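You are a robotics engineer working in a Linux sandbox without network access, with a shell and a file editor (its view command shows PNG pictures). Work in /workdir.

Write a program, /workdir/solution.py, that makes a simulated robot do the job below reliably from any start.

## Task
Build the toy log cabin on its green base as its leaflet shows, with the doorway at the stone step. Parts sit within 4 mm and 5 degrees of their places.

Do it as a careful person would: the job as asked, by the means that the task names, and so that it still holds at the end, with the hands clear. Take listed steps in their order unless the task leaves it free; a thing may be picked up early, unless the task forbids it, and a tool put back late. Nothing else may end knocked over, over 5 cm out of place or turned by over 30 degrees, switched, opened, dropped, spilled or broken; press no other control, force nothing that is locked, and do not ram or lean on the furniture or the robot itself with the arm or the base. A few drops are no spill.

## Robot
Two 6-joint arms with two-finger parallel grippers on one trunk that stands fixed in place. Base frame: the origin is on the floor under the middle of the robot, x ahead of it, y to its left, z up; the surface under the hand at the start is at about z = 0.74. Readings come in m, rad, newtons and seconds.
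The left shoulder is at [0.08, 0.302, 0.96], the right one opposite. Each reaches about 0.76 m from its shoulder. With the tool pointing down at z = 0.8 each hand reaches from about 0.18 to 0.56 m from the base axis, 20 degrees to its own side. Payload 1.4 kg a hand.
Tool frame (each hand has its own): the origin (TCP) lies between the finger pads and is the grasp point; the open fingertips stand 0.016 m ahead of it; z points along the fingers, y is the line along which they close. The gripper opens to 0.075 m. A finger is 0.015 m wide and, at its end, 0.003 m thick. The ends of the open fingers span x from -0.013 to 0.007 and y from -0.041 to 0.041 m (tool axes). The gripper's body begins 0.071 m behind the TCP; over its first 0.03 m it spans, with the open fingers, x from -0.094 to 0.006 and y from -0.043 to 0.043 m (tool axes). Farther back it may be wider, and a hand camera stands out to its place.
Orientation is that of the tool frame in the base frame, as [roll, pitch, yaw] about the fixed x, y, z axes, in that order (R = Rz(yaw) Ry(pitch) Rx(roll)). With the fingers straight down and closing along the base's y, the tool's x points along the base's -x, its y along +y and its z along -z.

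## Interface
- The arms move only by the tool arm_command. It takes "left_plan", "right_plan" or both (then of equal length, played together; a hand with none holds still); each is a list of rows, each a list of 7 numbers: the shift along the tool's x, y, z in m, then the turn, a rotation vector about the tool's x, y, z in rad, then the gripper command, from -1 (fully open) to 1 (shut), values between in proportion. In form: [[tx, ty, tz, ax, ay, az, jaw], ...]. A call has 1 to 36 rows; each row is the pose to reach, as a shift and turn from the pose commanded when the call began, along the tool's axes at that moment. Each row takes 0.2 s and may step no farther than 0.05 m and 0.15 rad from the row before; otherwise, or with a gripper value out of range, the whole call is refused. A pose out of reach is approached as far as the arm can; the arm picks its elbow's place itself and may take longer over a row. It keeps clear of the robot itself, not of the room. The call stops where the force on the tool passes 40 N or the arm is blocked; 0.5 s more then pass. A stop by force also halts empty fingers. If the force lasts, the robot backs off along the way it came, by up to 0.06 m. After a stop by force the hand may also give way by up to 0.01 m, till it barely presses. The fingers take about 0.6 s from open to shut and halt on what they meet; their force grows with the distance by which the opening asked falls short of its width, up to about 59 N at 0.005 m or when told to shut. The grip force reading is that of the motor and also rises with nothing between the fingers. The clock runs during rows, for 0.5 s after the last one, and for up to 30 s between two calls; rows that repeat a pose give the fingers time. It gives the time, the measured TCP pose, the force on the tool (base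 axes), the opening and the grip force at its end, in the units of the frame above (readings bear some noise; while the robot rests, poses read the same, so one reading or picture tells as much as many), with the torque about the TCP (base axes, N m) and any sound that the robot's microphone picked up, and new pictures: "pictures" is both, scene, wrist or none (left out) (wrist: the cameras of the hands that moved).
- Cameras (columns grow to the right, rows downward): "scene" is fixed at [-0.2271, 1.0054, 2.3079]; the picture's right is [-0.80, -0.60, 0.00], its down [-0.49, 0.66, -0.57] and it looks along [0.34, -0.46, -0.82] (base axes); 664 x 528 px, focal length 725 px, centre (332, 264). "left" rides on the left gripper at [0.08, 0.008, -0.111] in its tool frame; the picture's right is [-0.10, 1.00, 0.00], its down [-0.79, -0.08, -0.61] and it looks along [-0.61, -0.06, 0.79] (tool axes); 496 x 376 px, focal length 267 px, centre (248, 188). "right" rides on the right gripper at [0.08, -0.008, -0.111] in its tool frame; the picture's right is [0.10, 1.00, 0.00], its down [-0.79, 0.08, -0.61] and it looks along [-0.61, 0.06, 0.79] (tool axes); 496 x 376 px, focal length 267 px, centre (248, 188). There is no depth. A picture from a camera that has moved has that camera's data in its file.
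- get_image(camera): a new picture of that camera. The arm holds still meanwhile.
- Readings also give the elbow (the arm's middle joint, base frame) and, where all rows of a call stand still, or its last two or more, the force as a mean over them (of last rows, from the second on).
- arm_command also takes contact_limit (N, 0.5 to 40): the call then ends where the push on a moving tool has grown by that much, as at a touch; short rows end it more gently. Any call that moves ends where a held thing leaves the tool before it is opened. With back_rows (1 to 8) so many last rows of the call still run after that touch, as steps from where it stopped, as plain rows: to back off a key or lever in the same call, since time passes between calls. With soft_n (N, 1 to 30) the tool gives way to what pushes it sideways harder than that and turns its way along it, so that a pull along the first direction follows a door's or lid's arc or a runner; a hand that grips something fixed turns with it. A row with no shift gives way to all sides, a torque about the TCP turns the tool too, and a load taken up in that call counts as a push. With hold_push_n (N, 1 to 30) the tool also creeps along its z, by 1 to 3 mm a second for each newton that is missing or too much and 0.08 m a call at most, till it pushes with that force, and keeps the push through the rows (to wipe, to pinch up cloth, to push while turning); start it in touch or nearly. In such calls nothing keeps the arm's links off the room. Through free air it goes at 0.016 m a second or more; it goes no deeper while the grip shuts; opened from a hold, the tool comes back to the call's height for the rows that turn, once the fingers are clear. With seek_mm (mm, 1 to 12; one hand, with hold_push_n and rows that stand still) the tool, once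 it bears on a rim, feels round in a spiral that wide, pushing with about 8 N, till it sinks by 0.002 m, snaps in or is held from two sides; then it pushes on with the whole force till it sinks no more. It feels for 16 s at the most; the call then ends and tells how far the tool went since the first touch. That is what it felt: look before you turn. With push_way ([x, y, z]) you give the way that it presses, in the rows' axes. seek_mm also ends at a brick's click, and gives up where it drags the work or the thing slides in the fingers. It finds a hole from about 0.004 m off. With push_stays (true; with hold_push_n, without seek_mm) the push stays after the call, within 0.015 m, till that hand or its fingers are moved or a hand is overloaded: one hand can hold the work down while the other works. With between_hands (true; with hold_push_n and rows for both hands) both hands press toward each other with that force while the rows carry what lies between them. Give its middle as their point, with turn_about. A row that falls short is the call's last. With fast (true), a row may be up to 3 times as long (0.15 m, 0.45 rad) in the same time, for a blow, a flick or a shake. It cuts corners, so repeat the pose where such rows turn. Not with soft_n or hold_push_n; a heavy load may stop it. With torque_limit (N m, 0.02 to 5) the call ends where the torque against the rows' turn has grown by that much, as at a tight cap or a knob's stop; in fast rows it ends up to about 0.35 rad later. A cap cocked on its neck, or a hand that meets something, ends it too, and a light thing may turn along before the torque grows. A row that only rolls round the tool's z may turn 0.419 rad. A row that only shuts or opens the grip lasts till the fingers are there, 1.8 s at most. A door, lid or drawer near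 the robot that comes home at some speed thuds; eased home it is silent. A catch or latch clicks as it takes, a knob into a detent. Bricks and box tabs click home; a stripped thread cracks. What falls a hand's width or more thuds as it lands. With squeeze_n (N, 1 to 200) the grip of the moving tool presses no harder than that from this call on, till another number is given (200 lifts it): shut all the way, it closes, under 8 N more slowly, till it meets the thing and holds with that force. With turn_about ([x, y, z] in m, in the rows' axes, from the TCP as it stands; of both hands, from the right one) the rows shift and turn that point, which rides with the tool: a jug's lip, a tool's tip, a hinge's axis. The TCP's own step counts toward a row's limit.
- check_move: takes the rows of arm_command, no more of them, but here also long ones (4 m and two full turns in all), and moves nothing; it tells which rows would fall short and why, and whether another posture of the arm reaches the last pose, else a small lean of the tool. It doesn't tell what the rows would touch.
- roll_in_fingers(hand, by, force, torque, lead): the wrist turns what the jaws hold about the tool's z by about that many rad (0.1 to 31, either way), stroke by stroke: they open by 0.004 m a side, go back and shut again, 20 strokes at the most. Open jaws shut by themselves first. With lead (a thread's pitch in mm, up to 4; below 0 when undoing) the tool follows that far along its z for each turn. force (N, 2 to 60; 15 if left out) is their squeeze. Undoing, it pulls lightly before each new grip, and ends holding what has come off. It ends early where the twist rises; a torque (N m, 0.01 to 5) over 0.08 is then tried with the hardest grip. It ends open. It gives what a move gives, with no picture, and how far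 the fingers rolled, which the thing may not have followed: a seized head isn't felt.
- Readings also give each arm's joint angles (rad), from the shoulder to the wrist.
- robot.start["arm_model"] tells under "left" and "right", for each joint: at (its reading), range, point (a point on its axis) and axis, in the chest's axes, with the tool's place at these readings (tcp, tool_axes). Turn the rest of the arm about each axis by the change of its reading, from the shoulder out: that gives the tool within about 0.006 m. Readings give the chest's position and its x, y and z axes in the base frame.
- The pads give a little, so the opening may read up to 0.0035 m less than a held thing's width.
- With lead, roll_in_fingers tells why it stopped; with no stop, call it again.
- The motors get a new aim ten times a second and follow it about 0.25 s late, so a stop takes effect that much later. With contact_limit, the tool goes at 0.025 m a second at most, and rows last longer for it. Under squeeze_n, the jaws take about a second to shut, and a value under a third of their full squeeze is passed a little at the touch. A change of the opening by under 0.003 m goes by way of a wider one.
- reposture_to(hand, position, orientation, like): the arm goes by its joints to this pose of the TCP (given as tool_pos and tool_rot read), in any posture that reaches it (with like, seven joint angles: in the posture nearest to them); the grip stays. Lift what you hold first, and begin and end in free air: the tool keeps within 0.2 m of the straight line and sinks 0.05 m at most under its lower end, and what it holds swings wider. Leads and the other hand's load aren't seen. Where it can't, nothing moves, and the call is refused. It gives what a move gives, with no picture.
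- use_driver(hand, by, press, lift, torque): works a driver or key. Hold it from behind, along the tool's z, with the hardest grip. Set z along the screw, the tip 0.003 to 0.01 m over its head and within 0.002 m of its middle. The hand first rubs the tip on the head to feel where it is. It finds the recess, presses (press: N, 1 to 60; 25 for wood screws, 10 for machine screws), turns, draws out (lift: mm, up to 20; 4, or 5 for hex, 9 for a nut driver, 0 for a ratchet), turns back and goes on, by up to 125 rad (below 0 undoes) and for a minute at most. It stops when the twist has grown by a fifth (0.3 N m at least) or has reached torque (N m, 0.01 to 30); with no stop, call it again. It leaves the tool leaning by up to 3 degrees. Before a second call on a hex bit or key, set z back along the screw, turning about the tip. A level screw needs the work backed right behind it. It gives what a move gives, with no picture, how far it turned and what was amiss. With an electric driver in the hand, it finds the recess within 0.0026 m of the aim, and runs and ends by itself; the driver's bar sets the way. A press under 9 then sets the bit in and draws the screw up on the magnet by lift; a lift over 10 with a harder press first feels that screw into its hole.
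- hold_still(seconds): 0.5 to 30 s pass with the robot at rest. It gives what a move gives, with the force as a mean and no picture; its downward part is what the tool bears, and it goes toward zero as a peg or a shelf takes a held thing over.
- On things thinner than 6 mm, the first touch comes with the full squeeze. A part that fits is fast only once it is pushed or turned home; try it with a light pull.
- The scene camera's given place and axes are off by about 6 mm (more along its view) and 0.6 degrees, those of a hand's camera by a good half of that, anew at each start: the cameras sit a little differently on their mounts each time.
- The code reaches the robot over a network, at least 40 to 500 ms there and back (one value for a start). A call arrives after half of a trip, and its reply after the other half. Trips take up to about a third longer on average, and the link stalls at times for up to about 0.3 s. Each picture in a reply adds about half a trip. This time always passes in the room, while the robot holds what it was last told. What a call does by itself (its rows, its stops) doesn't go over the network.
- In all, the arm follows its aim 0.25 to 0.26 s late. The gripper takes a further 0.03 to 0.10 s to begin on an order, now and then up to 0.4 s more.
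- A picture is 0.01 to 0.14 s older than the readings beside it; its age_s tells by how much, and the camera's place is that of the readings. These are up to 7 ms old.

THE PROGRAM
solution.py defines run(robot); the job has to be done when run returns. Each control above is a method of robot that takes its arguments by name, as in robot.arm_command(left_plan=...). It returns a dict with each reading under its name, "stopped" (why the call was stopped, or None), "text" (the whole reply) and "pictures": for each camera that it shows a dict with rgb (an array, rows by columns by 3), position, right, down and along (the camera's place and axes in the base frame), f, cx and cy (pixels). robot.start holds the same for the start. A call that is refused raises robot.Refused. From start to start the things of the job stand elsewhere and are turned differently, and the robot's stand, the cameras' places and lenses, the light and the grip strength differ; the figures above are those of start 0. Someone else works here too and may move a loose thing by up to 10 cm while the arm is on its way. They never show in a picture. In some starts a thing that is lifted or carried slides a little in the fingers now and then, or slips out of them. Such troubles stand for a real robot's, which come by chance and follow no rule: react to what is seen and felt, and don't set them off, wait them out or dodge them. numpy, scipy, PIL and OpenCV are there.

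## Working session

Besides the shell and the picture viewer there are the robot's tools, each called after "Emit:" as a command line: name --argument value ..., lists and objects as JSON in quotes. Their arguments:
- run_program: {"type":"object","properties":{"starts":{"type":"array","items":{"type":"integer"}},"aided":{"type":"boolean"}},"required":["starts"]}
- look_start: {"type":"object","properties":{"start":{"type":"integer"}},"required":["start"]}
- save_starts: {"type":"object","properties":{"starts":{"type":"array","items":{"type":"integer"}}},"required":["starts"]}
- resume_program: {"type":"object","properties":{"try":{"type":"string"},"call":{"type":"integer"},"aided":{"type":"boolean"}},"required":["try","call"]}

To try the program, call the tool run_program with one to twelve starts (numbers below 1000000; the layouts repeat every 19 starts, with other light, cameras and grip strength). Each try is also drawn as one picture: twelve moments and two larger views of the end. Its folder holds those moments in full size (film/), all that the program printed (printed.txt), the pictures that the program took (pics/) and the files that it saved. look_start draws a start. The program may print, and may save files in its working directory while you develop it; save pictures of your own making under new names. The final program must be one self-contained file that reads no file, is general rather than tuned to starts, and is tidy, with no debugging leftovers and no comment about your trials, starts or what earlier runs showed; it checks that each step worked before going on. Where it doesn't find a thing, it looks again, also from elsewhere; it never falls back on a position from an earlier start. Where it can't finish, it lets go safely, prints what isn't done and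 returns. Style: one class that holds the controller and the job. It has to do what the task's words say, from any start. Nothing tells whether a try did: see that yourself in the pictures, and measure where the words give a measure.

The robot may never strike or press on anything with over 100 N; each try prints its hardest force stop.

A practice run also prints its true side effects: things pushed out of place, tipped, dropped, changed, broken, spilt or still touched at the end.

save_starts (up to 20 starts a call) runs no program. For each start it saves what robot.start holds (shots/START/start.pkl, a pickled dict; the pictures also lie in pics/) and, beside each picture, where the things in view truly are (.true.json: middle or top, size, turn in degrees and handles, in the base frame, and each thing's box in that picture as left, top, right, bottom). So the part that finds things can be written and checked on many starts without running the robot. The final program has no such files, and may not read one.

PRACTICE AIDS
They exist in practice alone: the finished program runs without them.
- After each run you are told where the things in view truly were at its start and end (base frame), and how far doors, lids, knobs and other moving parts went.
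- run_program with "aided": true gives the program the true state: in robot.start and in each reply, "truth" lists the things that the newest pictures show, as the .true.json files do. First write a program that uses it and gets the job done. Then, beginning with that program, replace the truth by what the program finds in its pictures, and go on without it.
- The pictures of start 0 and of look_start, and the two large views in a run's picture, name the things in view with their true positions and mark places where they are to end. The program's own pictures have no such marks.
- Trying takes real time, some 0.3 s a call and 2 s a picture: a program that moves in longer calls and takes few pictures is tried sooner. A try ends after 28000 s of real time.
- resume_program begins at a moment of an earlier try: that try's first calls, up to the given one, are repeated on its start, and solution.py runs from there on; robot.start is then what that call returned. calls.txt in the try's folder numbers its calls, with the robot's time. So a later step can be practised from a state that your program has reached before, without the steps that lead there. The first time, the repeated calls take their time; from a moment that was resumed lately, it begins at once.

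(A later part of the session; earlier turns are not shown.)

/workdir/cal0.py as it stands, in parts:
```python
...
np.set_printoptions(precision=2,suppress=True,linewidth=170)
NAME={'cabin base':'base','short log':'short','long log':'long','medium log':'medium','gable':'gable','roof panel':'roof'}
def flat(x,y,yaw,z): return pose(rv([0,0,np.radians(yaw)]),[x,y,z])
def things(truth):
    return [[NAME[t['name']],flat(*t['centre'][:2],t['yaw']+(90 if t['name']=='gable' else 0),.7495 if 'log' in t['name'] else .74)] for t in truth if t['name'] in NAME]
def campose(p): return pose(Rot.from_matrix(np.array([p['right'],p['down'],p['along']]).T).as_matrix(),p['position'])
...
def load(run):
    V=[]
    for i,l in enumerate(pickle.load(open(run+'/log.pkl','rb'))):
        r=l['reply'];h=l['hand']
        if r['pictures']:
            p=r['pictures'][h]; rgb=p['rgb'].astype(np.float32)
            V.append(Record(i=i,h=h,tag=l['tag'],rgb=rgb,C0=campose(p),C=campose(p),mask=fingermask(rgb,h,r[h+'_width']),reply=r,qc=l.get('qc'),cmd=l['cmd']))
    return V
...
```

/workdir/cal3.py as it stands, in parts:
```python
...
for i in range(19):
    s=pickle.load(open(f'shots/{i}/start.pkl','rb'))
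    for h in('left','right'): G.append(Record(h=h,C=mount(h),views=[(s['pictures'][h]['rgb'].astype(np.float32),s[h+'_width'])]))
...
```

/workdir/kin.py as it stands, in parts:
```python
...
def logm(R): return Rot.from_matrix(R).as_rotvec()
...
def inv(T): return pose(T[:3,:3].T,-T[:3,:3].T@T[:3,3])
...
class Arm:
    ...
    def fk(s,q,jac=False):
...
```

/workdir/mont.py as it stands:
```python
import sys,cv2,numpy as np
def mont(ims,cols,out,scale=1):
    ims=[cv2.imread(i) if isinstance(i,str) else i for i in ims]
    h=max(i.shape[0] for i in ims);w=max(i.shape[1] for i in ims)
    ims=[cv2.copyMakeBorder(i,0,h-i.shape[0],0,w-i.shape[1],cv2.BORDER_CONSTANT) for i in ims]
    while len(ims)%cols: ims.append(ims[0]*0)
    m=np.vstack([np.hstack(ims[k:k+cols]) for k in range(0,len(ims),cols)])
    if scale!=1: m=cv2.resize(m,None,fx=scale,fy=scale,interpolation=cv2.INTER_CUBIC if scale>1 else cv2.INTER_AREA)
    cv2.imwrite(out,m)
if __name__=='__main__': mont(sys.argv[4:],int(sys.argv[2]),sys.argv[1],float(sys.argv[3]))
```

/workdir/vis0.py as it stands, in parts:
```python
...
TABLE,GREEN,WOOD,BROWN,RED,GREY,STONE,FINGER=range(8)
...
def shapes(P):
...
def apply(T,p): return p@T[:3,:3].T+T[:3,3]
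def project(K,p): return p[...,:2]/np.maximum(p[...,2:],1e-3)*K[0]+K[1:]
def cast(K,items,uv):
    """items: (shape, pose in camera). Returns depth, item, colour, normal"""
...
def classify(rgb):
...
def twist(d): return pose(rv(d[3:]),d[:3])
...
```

View /workdir/v/a.png

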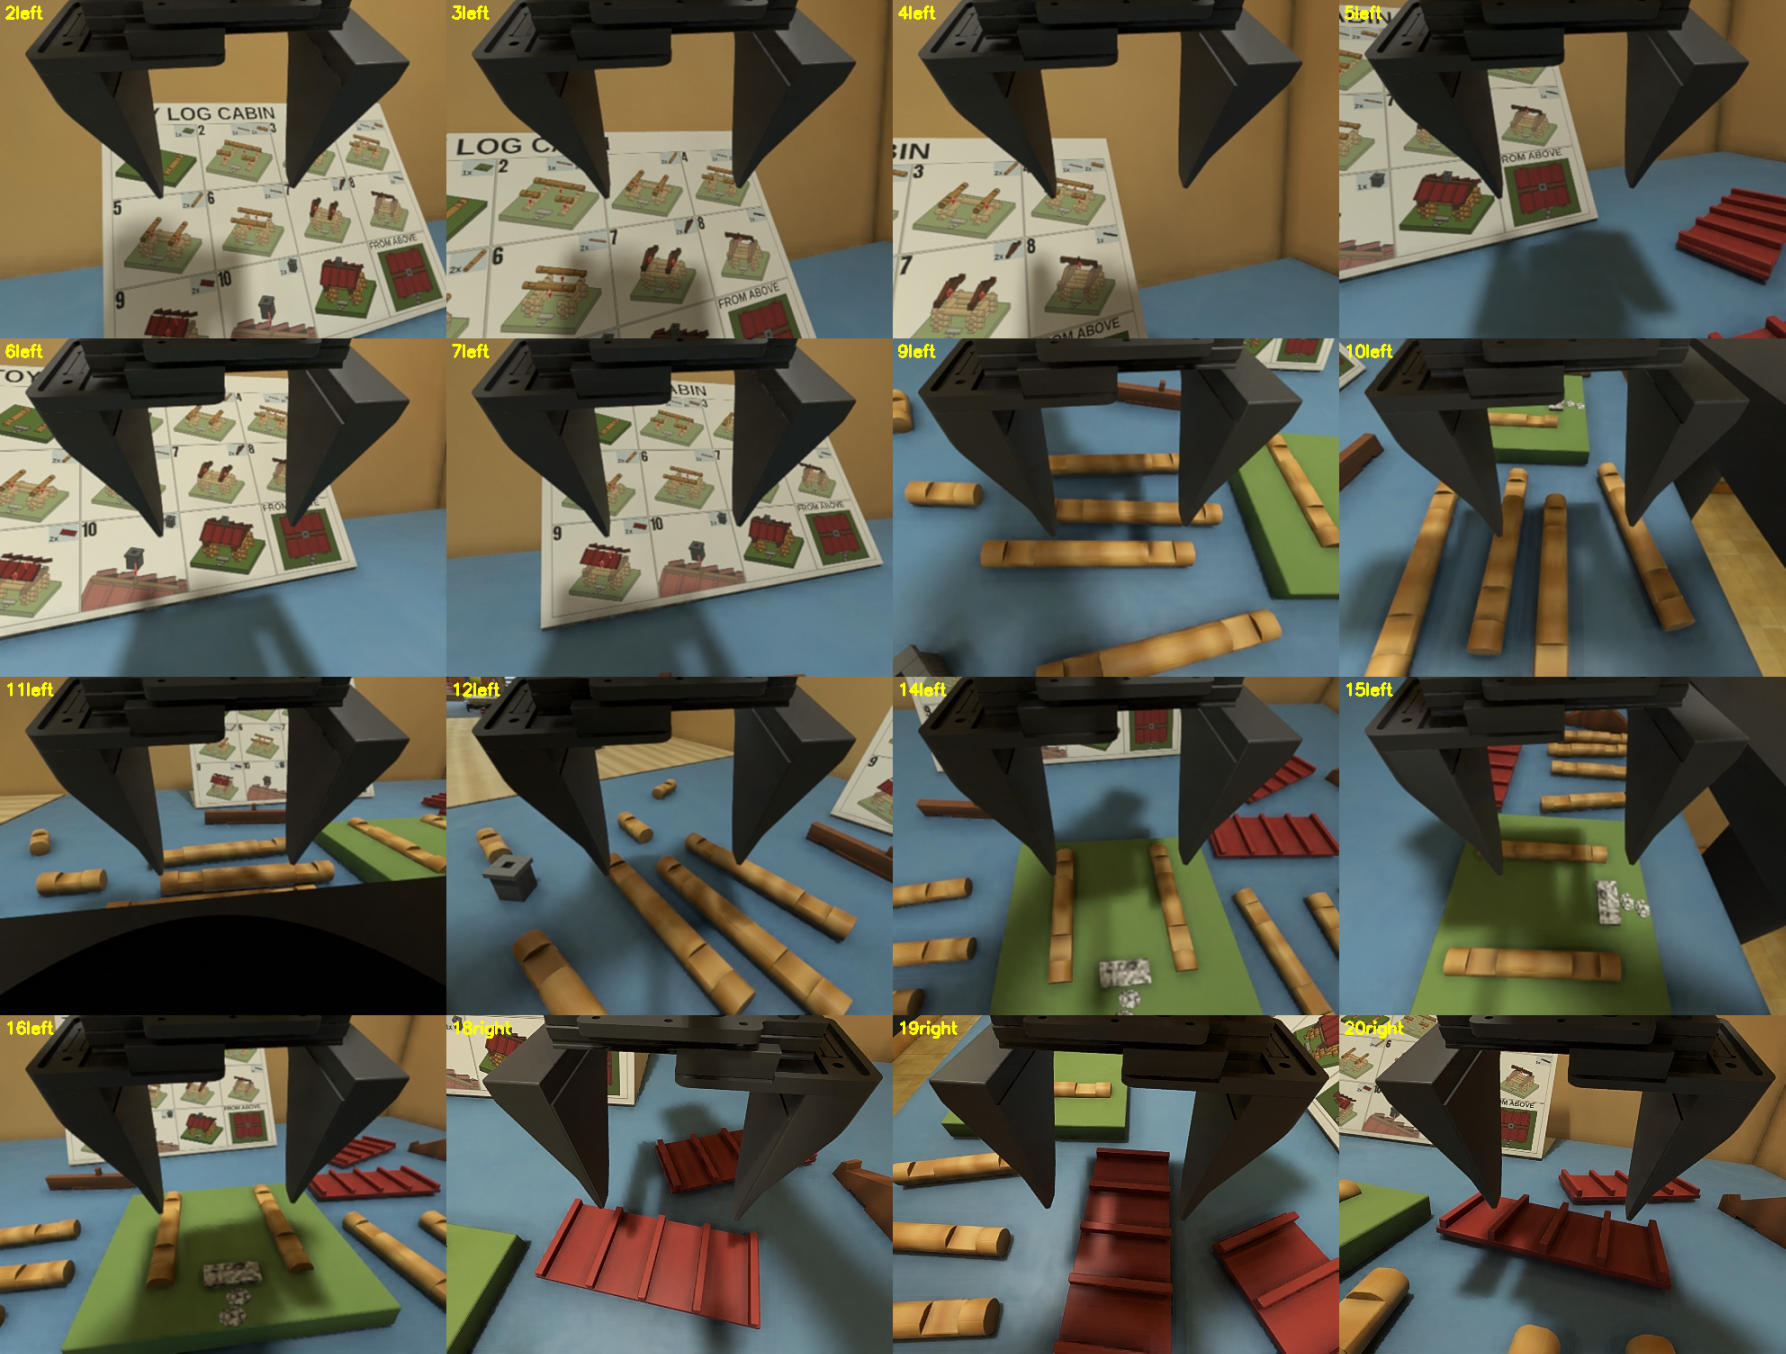

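```bash
cd /workdir && cat > top0.py <<'E'
from cal0 import *
import json
from scipy.optimize import least_squares
P=pickle.load(open('b9.pkl','rb'))[0]; S=shapes(P)
ims=[];cams={}
for i in range(19):
    s=pickle.load(open(f'shots/{i}/start.pkl','rb')); p=s['pictures']['scene']; tr=json.load(open(f'shots/{i}/pics/000_scene.true.json'))['things']
    objs=things(tr); K=np.array([p['f'],p['cx'],p['cy']]); C=campose(p); rgb=p['rgb'].astype(np.float32)
    L=classify(rgb); obs=np.stack([L==GREEN,(L==WOOD)|(L==BROWN),L==RED],-1).astype(np.float32)
    g=np.stack(np.meshgrid(np.arange(664)+.5,np.arange(528)+.5),-1)
    col=cast(K,[(S[k],inv(C)@T) for k,T in objs],g.reshape(-1,2))[2].reshape(g.shape[:2])
    pr=np.stack([col==GREEN,(col==WOOD)|(col==BROWN),col==RED],-1).astype(np.float32)[25:-25,25:-25]
    r=cv2.matchTemplate(obs,pr,cv2.TM_CCORR); loc=np.array(cv2.minMaxLoc(r)[3])-25
    C=C@twist([0,0,0,loc[1]/K[0],-loc[0]/K[0],0]); cams[i]=(K,C)
    X,Y=np.meshgrid(np.arange(.9,.1,-.002),np.arange(.65,-.55,-.002),indexing='ij')
    uv=project(K,apply(inv(C),np.stack([X,Y,0*X+.752],-1))).astype(np.float32)-.5
    top=cv2.remap(p['rgb'][...,::-1].copy(),uv[...,0],uv[...,1],cv2.INTER_CUBIC)
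    px=lambda x,y:(int((.65-y)/.002),int((.9-x)/.002))
    for y in(.3,-.3):
        for r_ in(.5,.6,.7): cv2.circle(top,px(.06,y),int(r_/.002),(0,255,255) if y>0 else (255,255,0),1,cv2.LINE_AA)
    for k,T in objs: cv2.circle(top,px(*T[:2,3]),1,(255,0,255),-1)
    cv2.putText(top,str(i),(5,25),0,.9,(255,255,255),2); ims.append(top)
    b=[t for t in tr if t['name']=='cabin base'][0]; print(i,b['centre'],b['yaw'],loc)
pickle.dump(cams,open('scams.pkl','wb'))
mont(ims[:9],3,'v/a.png'); mont(ims[9:],3,'v/b.png')
E
python top0.py
```

```text
0 [0.345, 0.111, 0.756] 86.0 [-6  0]
1 [0.422, -0.024, 0.756] 161.0 [-5  7]
2 [0.465, 0.015, 0.756] -90.0 [-4  0]
3 [0.447, -0.019, 0.756] -97.0 [ 1 -3]
4 [0.473, -0.102, 0.756] -83.0 [-4 -2]
5 [0.399, 0.023, 0.756] -84.0 [ 0 -3]
6 [0.514, -0.03, 0.756] 106.0 [2 4]
7 [0.413, 0.0, 0.756] 90.0 [-4 -4]
8 [0.282, -0.017, 0.756] -95.0 [ 9 -1]
9 [0.365, 0.115, 0.756] -90.0 [2 2]
10 [0.353, 0.113, 0.756] -91.0 [ 3 -4]
11 [0.49, 0.066, 0.756] -71.0 [-4  2]
12 [0.434, 0.026, 0.756] 84.0 [ 7 -1]
13 [0.392, 0.005, 0.756] -97.0 [-2  2]
14 [0.41, 0.111, 0.756] 17.0 [6 9]
15 [0.462, -0.08, 0.756] -2.0 [1 0]
16 [0.504, -0.015, 0.756] -4.0 [-4 -6]
17 [0.323, 0.012, 0.756] -73.0 [ 2 -2]
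18 [0.397, -0.071, 0.756] 175.0 [-1  6]
```

View /workdir/v/a.png

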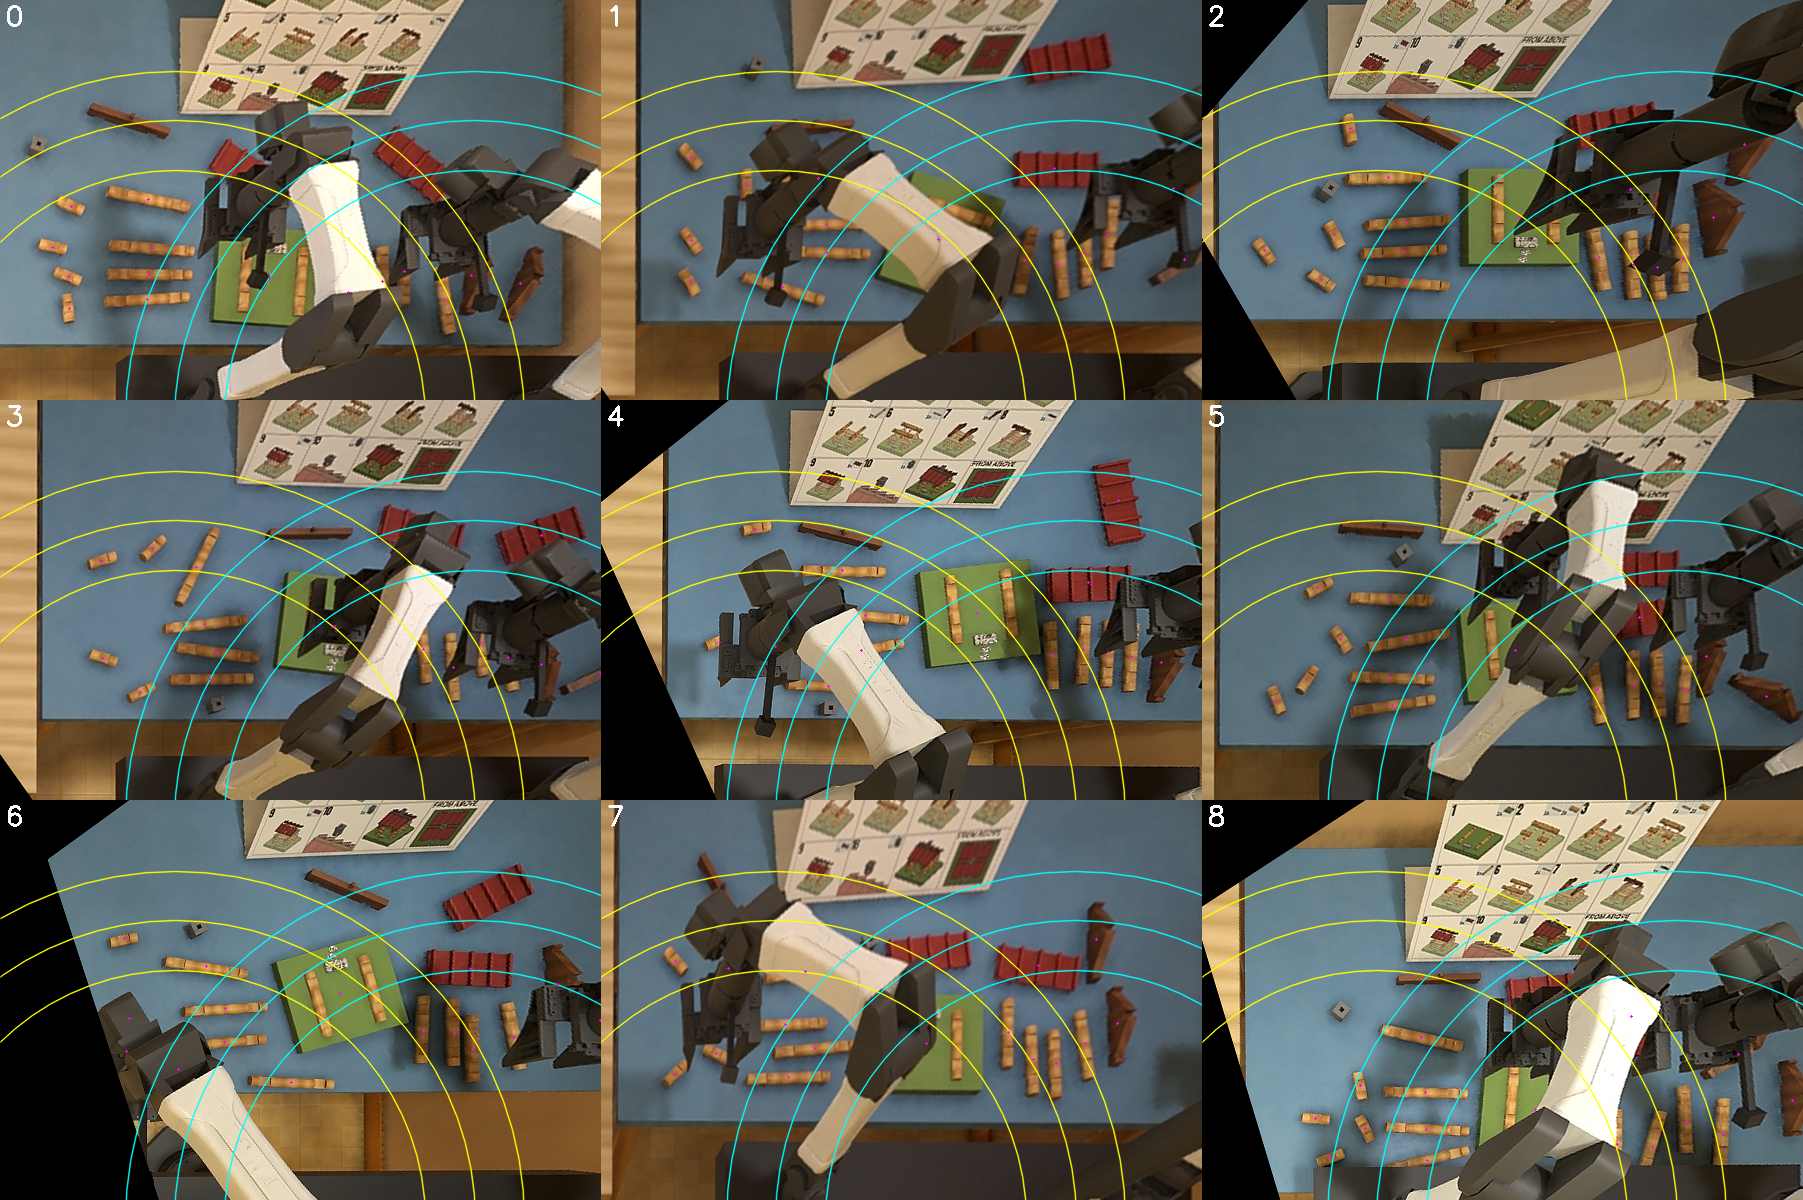

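View /workdir/v/b.png

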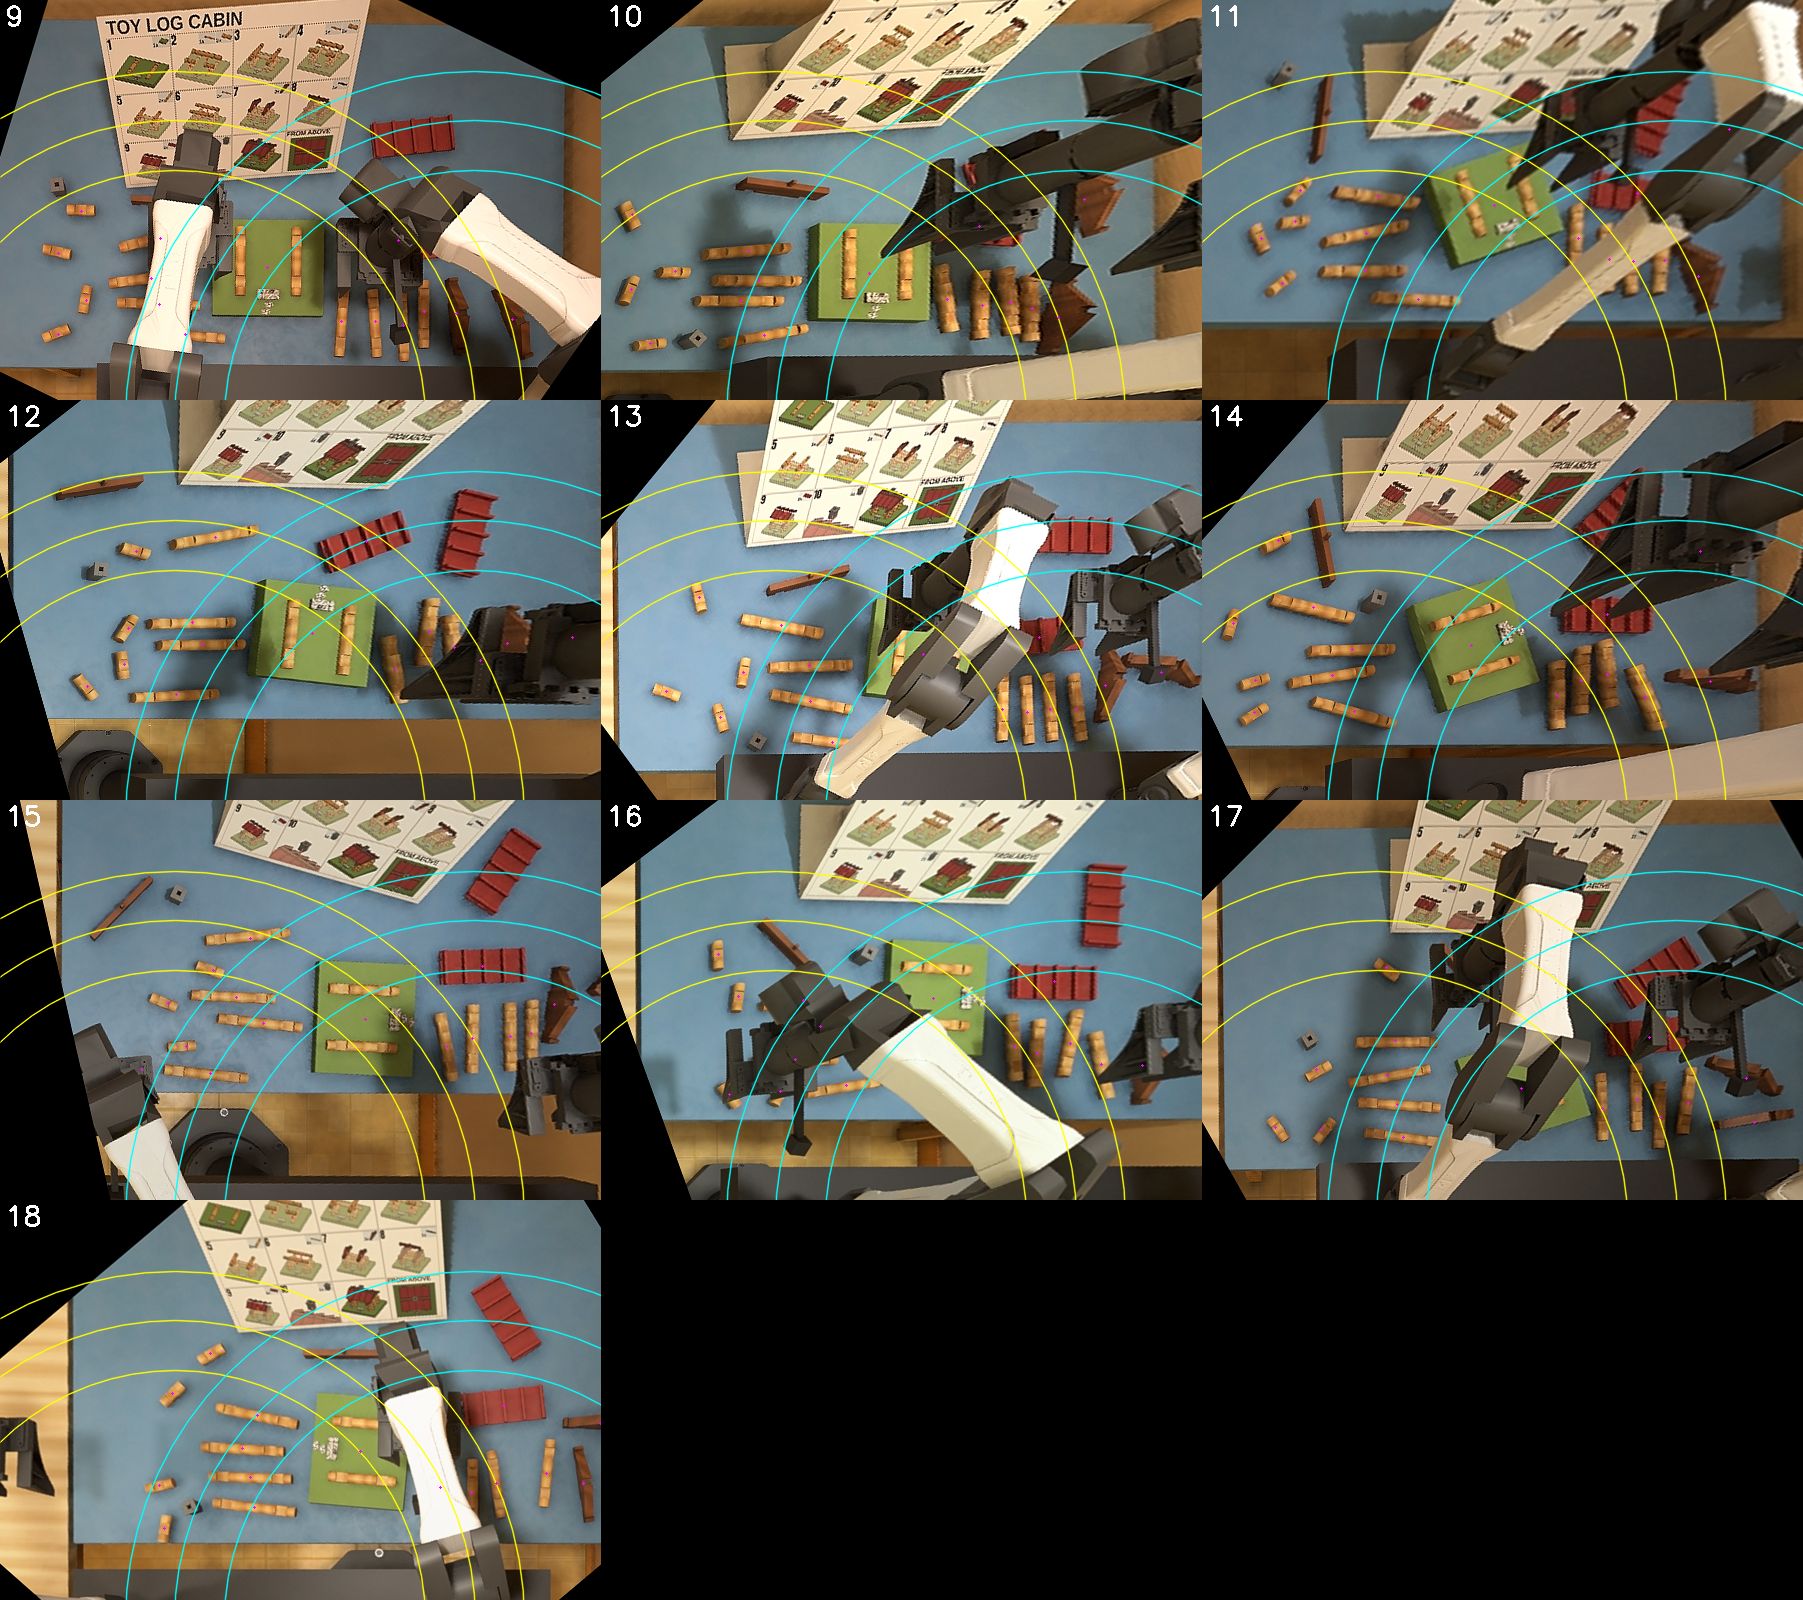

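```bash
cd /workdir && cat e2.py; python -c "
import pickle,numpy as np
np.set_printoptions(precision=1,suppress=True,linewidth=170)
L=pickle.load(open('runs/004_start10/log.pkl','rb'))
J=[0,1,3,4,5,6]
q0=None
for l in L:
    r=l['reply'];h=l['hand'];q=np.array(r[h+'_joint angles'])[J]
    if q0 is None:q0=l['qc']
    print(l['tag'],(l['qc']-q0)*1000,(q-q0)*1000,r[h+'_contact_force'])
" | head -120; python -c "
import pickle
s=pickle.load(open('/workdir/shots/0/start.pkl','rb'))
print(s['left_joint angles'],s['left_tool_pos'],s['left_tool_rot'])"
```

```text
def run(robot):
    e=Ex(robot)
    e.go('right',tool([.3,-.35,1.0]),tag='park')
    h='left'; a=e.arm[h]
    for G in [tool([.42,.15,.90],-20,5),tool([.55,.1,.92],-20,25)]:
        q0,_,_=a.ik(G,e.q(h))
        e.go(h,G)
        sc=np.array([.5,.5,-.5,1,1,1])
        offs=[.06,.12]+[.12+.005*k for k in range(1,7)]+[.15]*2+[.15-.015*k for k in range(1,11)]+[-.003*k for k in range(1,8)]+[-.06,-.12,-.06,0]
        for o in offs:
            r=goq(e,h,[q0+sc*o],tag='step')
            print('%.3f'%o,((e.q(h)-q0)/sc).round(3),((e.q(h)-q0-sc*o)*1000).round(),r['left_contact_force'],r['left_moment'],r['stopped'])
        for trial in range(3):
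            goq(e,h,[q0+sc*.06*(-1)**trial,q0+sc*.1*(-1)**trial]*1)
            seq=[q0+sc*A*(-1)**(k+trial) for k,A in enumerate(np.linspace(.05,.0,12)) for _ in range(1+trial//2)]
            goq(e,h,seq,tag='dither',fast=True); print('dither',((e.q(h)-q0)*1000).round())
        e.last=robot.hold_still(seconds=5); print('hold',((e.q(h)-q0)*1000).round())
    e.save()
[-0.106, 0.017, 0.0, 1.695, 1.417, 1.585, -0.131] [0.2926, 0.3331, 1.0084] [3.126, 0.011, 3.119]Traceback (most recent call last):
  File "<string>", line 9, in <module>
    if q0 is None:q0=l['qc']
                     ~^^^^^^
KeyError: 'qc'
```

```bash
cd /workdir && cat > err0.py <<'E'
from cal2 import *
P,objs,V,prior=pickle.load(open('b9.pkl','rb')); F,ML,MR=pickle.load(open('f.pkl','rb'))
st=pickle.load(open('shots/9/start.pkl','rb'))
def grav(a,q):
    T,Jm,Pt=a.fk(q,True); X=Jm[3:].T
    ms=[((Pt[1]+Pt[2])/2,1.,1),((Pt[2]+Pt[3])/2,.9,2),(Pt[4],.4,3),(apply(T,np.array([-.04,0,-.11])),.9,5)]
    return np.array([sum(np.cross(p-Pt[i],[0,0,-9.81*m])@X[i] for p,m,j in ms if j>=i) for i in range(6)])
for h,M in(('left',ML),('right',MR)):
    a=Arm(st,h); W=[v for v in V if v.h==h and v.i not in(48,50,43)]
    Q=[np.array(v.reply[h+'_joint angles'])[J] for v in W]; G=[grav(a,q) for q in Q]
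    def model(x,q,g): return twist(x[12:18])@a.fk(q+x[:6]+x[6:12]*g)@twist(x[18:24])@M
    def err(x): return np.array([np.r_[(lambda T:(T[:3,3]-(v.C@inv(M))[:3,3]))(model(x,q,g)@inv(M))*1000,np.degrees(logm(model(x,q,g)[:3,:3]@v.C[:3,:3].T))] for v,q,g in zip(W,Q,G)])
    for name,sd in [('offsets',[.05]*6+[1e-6]*18),('+flex',[.05]*6+[.01]*6+[1e-6]*12),('+base',[.05]*6+[.01]*6+[.01]*6+[1e-6]*6),('+tool',[.05]*6+[.01]*6+[1e-6]*6+[.003]*3+[.01]*3),('all',[.05]*6+[.01]*6+[.01]*6+[.003]*3+[.01]*3)]:
        r=least_squares(lambda x:np.r_[(err(x)*[1,1,1,4,4,4]).ravel(),x/sd],np.zeros(24),x_scale=sd); e=err(r.x)
        print(h,name,e.std(0),(r.x*1000).round(0))
    for v,ee,g in zip(W,e,G): print(v.i,v.tag,ee,g)
E
python err0.py
```

```text
left offsets [2.49 4.06 2.95 0.6  0.76 0.87] [ -0. -46.  62. -66.  -9.   9.   0.   0.  -0.   0.  -0.   0.  -0.  -0.   0.   0.  -0.   0.   0.   0.  -0.  -0.  -0.  -0.]
left +flex [2.37 4.05 2.35 0.53 0.68 0.87] [ -0. -62. 144. -71.  -9.  10.   0.   2. -19.  29.  -1.   1.  -0.  -0.   0.   0.  -0.   0.   0.   0.   0.  -0.  -0.  -0.]
left +base [2.15 1.99 2.17 0.52 0.63 0.87] [  1.   0.  99. -66.  -8.   8.   0.  -1. -19.  30.  13.   1.  -7.   1.   2.   0.  -3.   2.   0.   0.  -0.  -0.   0.  -0.]
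left +tool [2.41 3.99 2.3  0.57 0.66 0.88] [ -1. -59. 141. -67. -11.   8.  -0.   2. -20.  30.  -1.   1.  -0.  -0.   0.   0.  -0.   0.   1.   0.   1.  -3.  -2.  -0.]
left all [2.26 1.8  2.13 0.51 0.63 0.87] [  1.   5.  94. -68. -10.   8.  -0.  -1. -18.  29.  13.   1.  -7.   2.   3.   1.  -3.   2.   1.   0.  -0.  -2.   1.  -0.]
1 jaw [ 0.94 -0.6  -0.44 -0.09  0.08 -0.1 ] [ 0.    6.41  4.32  0.01 -0.    0.  ]
7 base [ 2.56 -3.4  -1.84 -0.43 -0.74 -0.08] [ 0.    7.24  4.28  0.12 -0.    0.  ]
8 base [ 0.07 -1.05 -0.63 -0.25 -0.48 -1.57] [ 0.    7.16  4.21  0.12 -0.04 -0.  ]
9 base [ 1.65  0.14  1.75  0.06 -0.57 -0.81] [ 0.    5.35  4.53  0.36 -0.11  0.01]
10 base [-1.62 -0.97 -1.3  -0.46  0.53  1.19] [ 0.    6.22  4.18  0.22  0.11 -0.01]
11 base [-0.38 -0.34  0.12  0.24 -0.15  1.2 ] [ 0.    7.07  4.27  0.16  0.03 -0.  ]
12 base [ 0.15 -0.01  0.79 -0.16 -0.24  1.11] [ 0.    6.91  4.3   0.16  0.04 -0.  ]
13 base [-0.17  1.19  0.39  0.22  0.1  -0.5 ] [ 0.    7.88  4.26 -0.05  0.01  0.01]
14 base [ 0.11  1.62 -1.09 -0.   -0.05 -0.4 ] [ 0.    4.78  4.32  0.53 -0.01  0.  ]
15 base [-3.98  2.95 -0.29  0.82  1.42  0.23] [ 0.    7.21  4.31  0.2  -0.01  0.  ]
16 small [-0.99  1.9  -1.02  0.07  0.26  0.22] [ 0.    7.19  4.05  0.01  0.02 -0.  ]
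17 small [ 0.36 -0.52  0.18  0.15 -0.35 -0.03] [ 0.    7.42  4.26  0.16 -0.02  0.  ]
18 small [ 0.72  0.82  0.21  0.09 -0.29  0.55] [ 0.    7.43  4.27  0.17 -0.02  0.  ]
24 parts [ 1.74  2.3   2.06  0.41 -0.1   0.19] [ 0.   10.49  4.46  0.15  0.01 -0.  ]
25 parts [ 2.69 -2.98 -0.7  -1.49 -0.4  -1.63] [ 0.    9.43  4.17  0.09 -0.04 -0.  ]
26 parts [ 2.6   1.66  0.71 -0.07 -0.23  1.59] [0.   9.47 4.19 0.1  0.03 0.  ]
27 parts [-0.78 -1.46  0.97  0.12 -0.18 -1.27] [ 0.    8.18  4.28  0.65 -0.   -0.  ]
28 parts [-6.5  -2.55 -6.64 -0.68  1.64  0.12] [ 0.   11.38  4.74  0.41  0.01 -0.  ]
29 parts [ 3.48  0.64  5.67  0.87 -1.    0.53] [ 0.   10.59  4.56  0.37 -0.19  0.  ]
30 parts [-0.1   0.18  2.09  0.81  0.1  -1.  ] [ 0.    8.97  4.31  1.01 -0.08  0.  ]
31 parts [-3.14 -2.37  0.14 -0.15  1.   -0.46] [ 0.    6.42  4.04 -0.13 -0.03  0.  ]
32 parts [ 0.66  2.84 -1.17 -0.35  0.4   0.63] [ 0.    8.55  4.24 -0.09 -0.02  0.  ]
right offsets [2.08 2.38 1.64 0.36 0.46 0.95] [ -3.  10. -12.  18.   6.  11.   0.   0.   0.   0.   0.   0.   0.  -0.  -0.   0.   0.   0.   0.   0.  -0.  -0.   0.  -0.]
right +flex [1.79 1.99 1.58 0.31 0.31 0.95] [-3.  1.  6. 12.  6. 11. -0.  1. -4. 19. 33.  1.  0. -0. -0.  0.  0.  0.  0.  0. -0. -0. -0. -0.]
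right +base [1.34 1.6  1.69 0.29 0.26 0.89] [  3.  -5.  45.   9.  -2.  19.   0.   0. -10.  25.  30.   1.   8. -12.  -4.  -9.  -4.   2.   0.   0.  -0.   0.  -0.  -0.]
right +tool [1.32 1.24 1.37 0.35 0.31 0.94] [-4. 11. 12.  9.  9. 10. -0.  0. -7. 18. 17.  1.  0. -0. -0.  0.  0.  0.  3.  1. -1. -3.  3. -0.]
right all [1.08 0.82 1.34 0.31 0.28 0.9 ] [  2.   3.  53.   5.  -1.  18.   0.  -0. -13.  21.  14.   1.   7. -11.  -6.  -9.  -3.   1.   2.   0.  -3.  -0.   2.   1.]
34 jaw [-0.81 -0.99 -1.12  0.08  0.13 -0.46] [ 0.   10.46  4.61  0.54  0.01 -0.  ]
40 base [-1.72 -0.37 -3.1  -0.05  0.17 -0.33] [ 0.   10.92  4.54  0.32  0.01 -0.  ]
41 base [ 0.02  0.59  1.    0.03 -0.03  0.44] [ 0.   10.98  4.53  0.31 -0.02  0.  ]
42 base [ 1.91  0.59  0.82  0.41  0.04 -1.62] [ 0.   10.95  4.5   0.27  0.03 -0.  ]
44 base [ 0.33  1.1   0.18  0.46 -0.5   1.1 ] [ 0.    8.77  4.64  0.53  0.   -0.  ]
45 parts [-0.87 -1.04 -0.08 -0.11  0.47 -0.62] [ 0.    9.02  4.29  0.17  0.01 -0.  ]
46 parts [ 0.81 -0.9  -0.76  0.3  -0.31  1.19] [ 0.    8.53  4.03  0.07 -0.03 -0.  ]
47 parts [ 1.35  0.09  2.48 -0.22  0.31  0.15] [ 0.    7.29  3.52  0.15  0.27 -0.  ]
49 parts [-0.8   0.44  1.03  0.09  0.01 -1.02] [ 0.    9.63  4.72  1.08 -0.    0.  ]
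51 parts [-1.24 -1.12 -1.   -0.66  0.1  -0.72] [ 0.    3.17  3.96  0.27 -0.17 -0.  ]
52 parts [ 1.04  1.11  0.4   0.5  -0.19  1.26] [0.   4.31 3.82 0.16 0.01 0.  ]
53 parts [-0.11  0.61  0.21  0.13  0.48  0.58] [ 0.    6.14  4.22 -0.08  0.01  0.  ]
```

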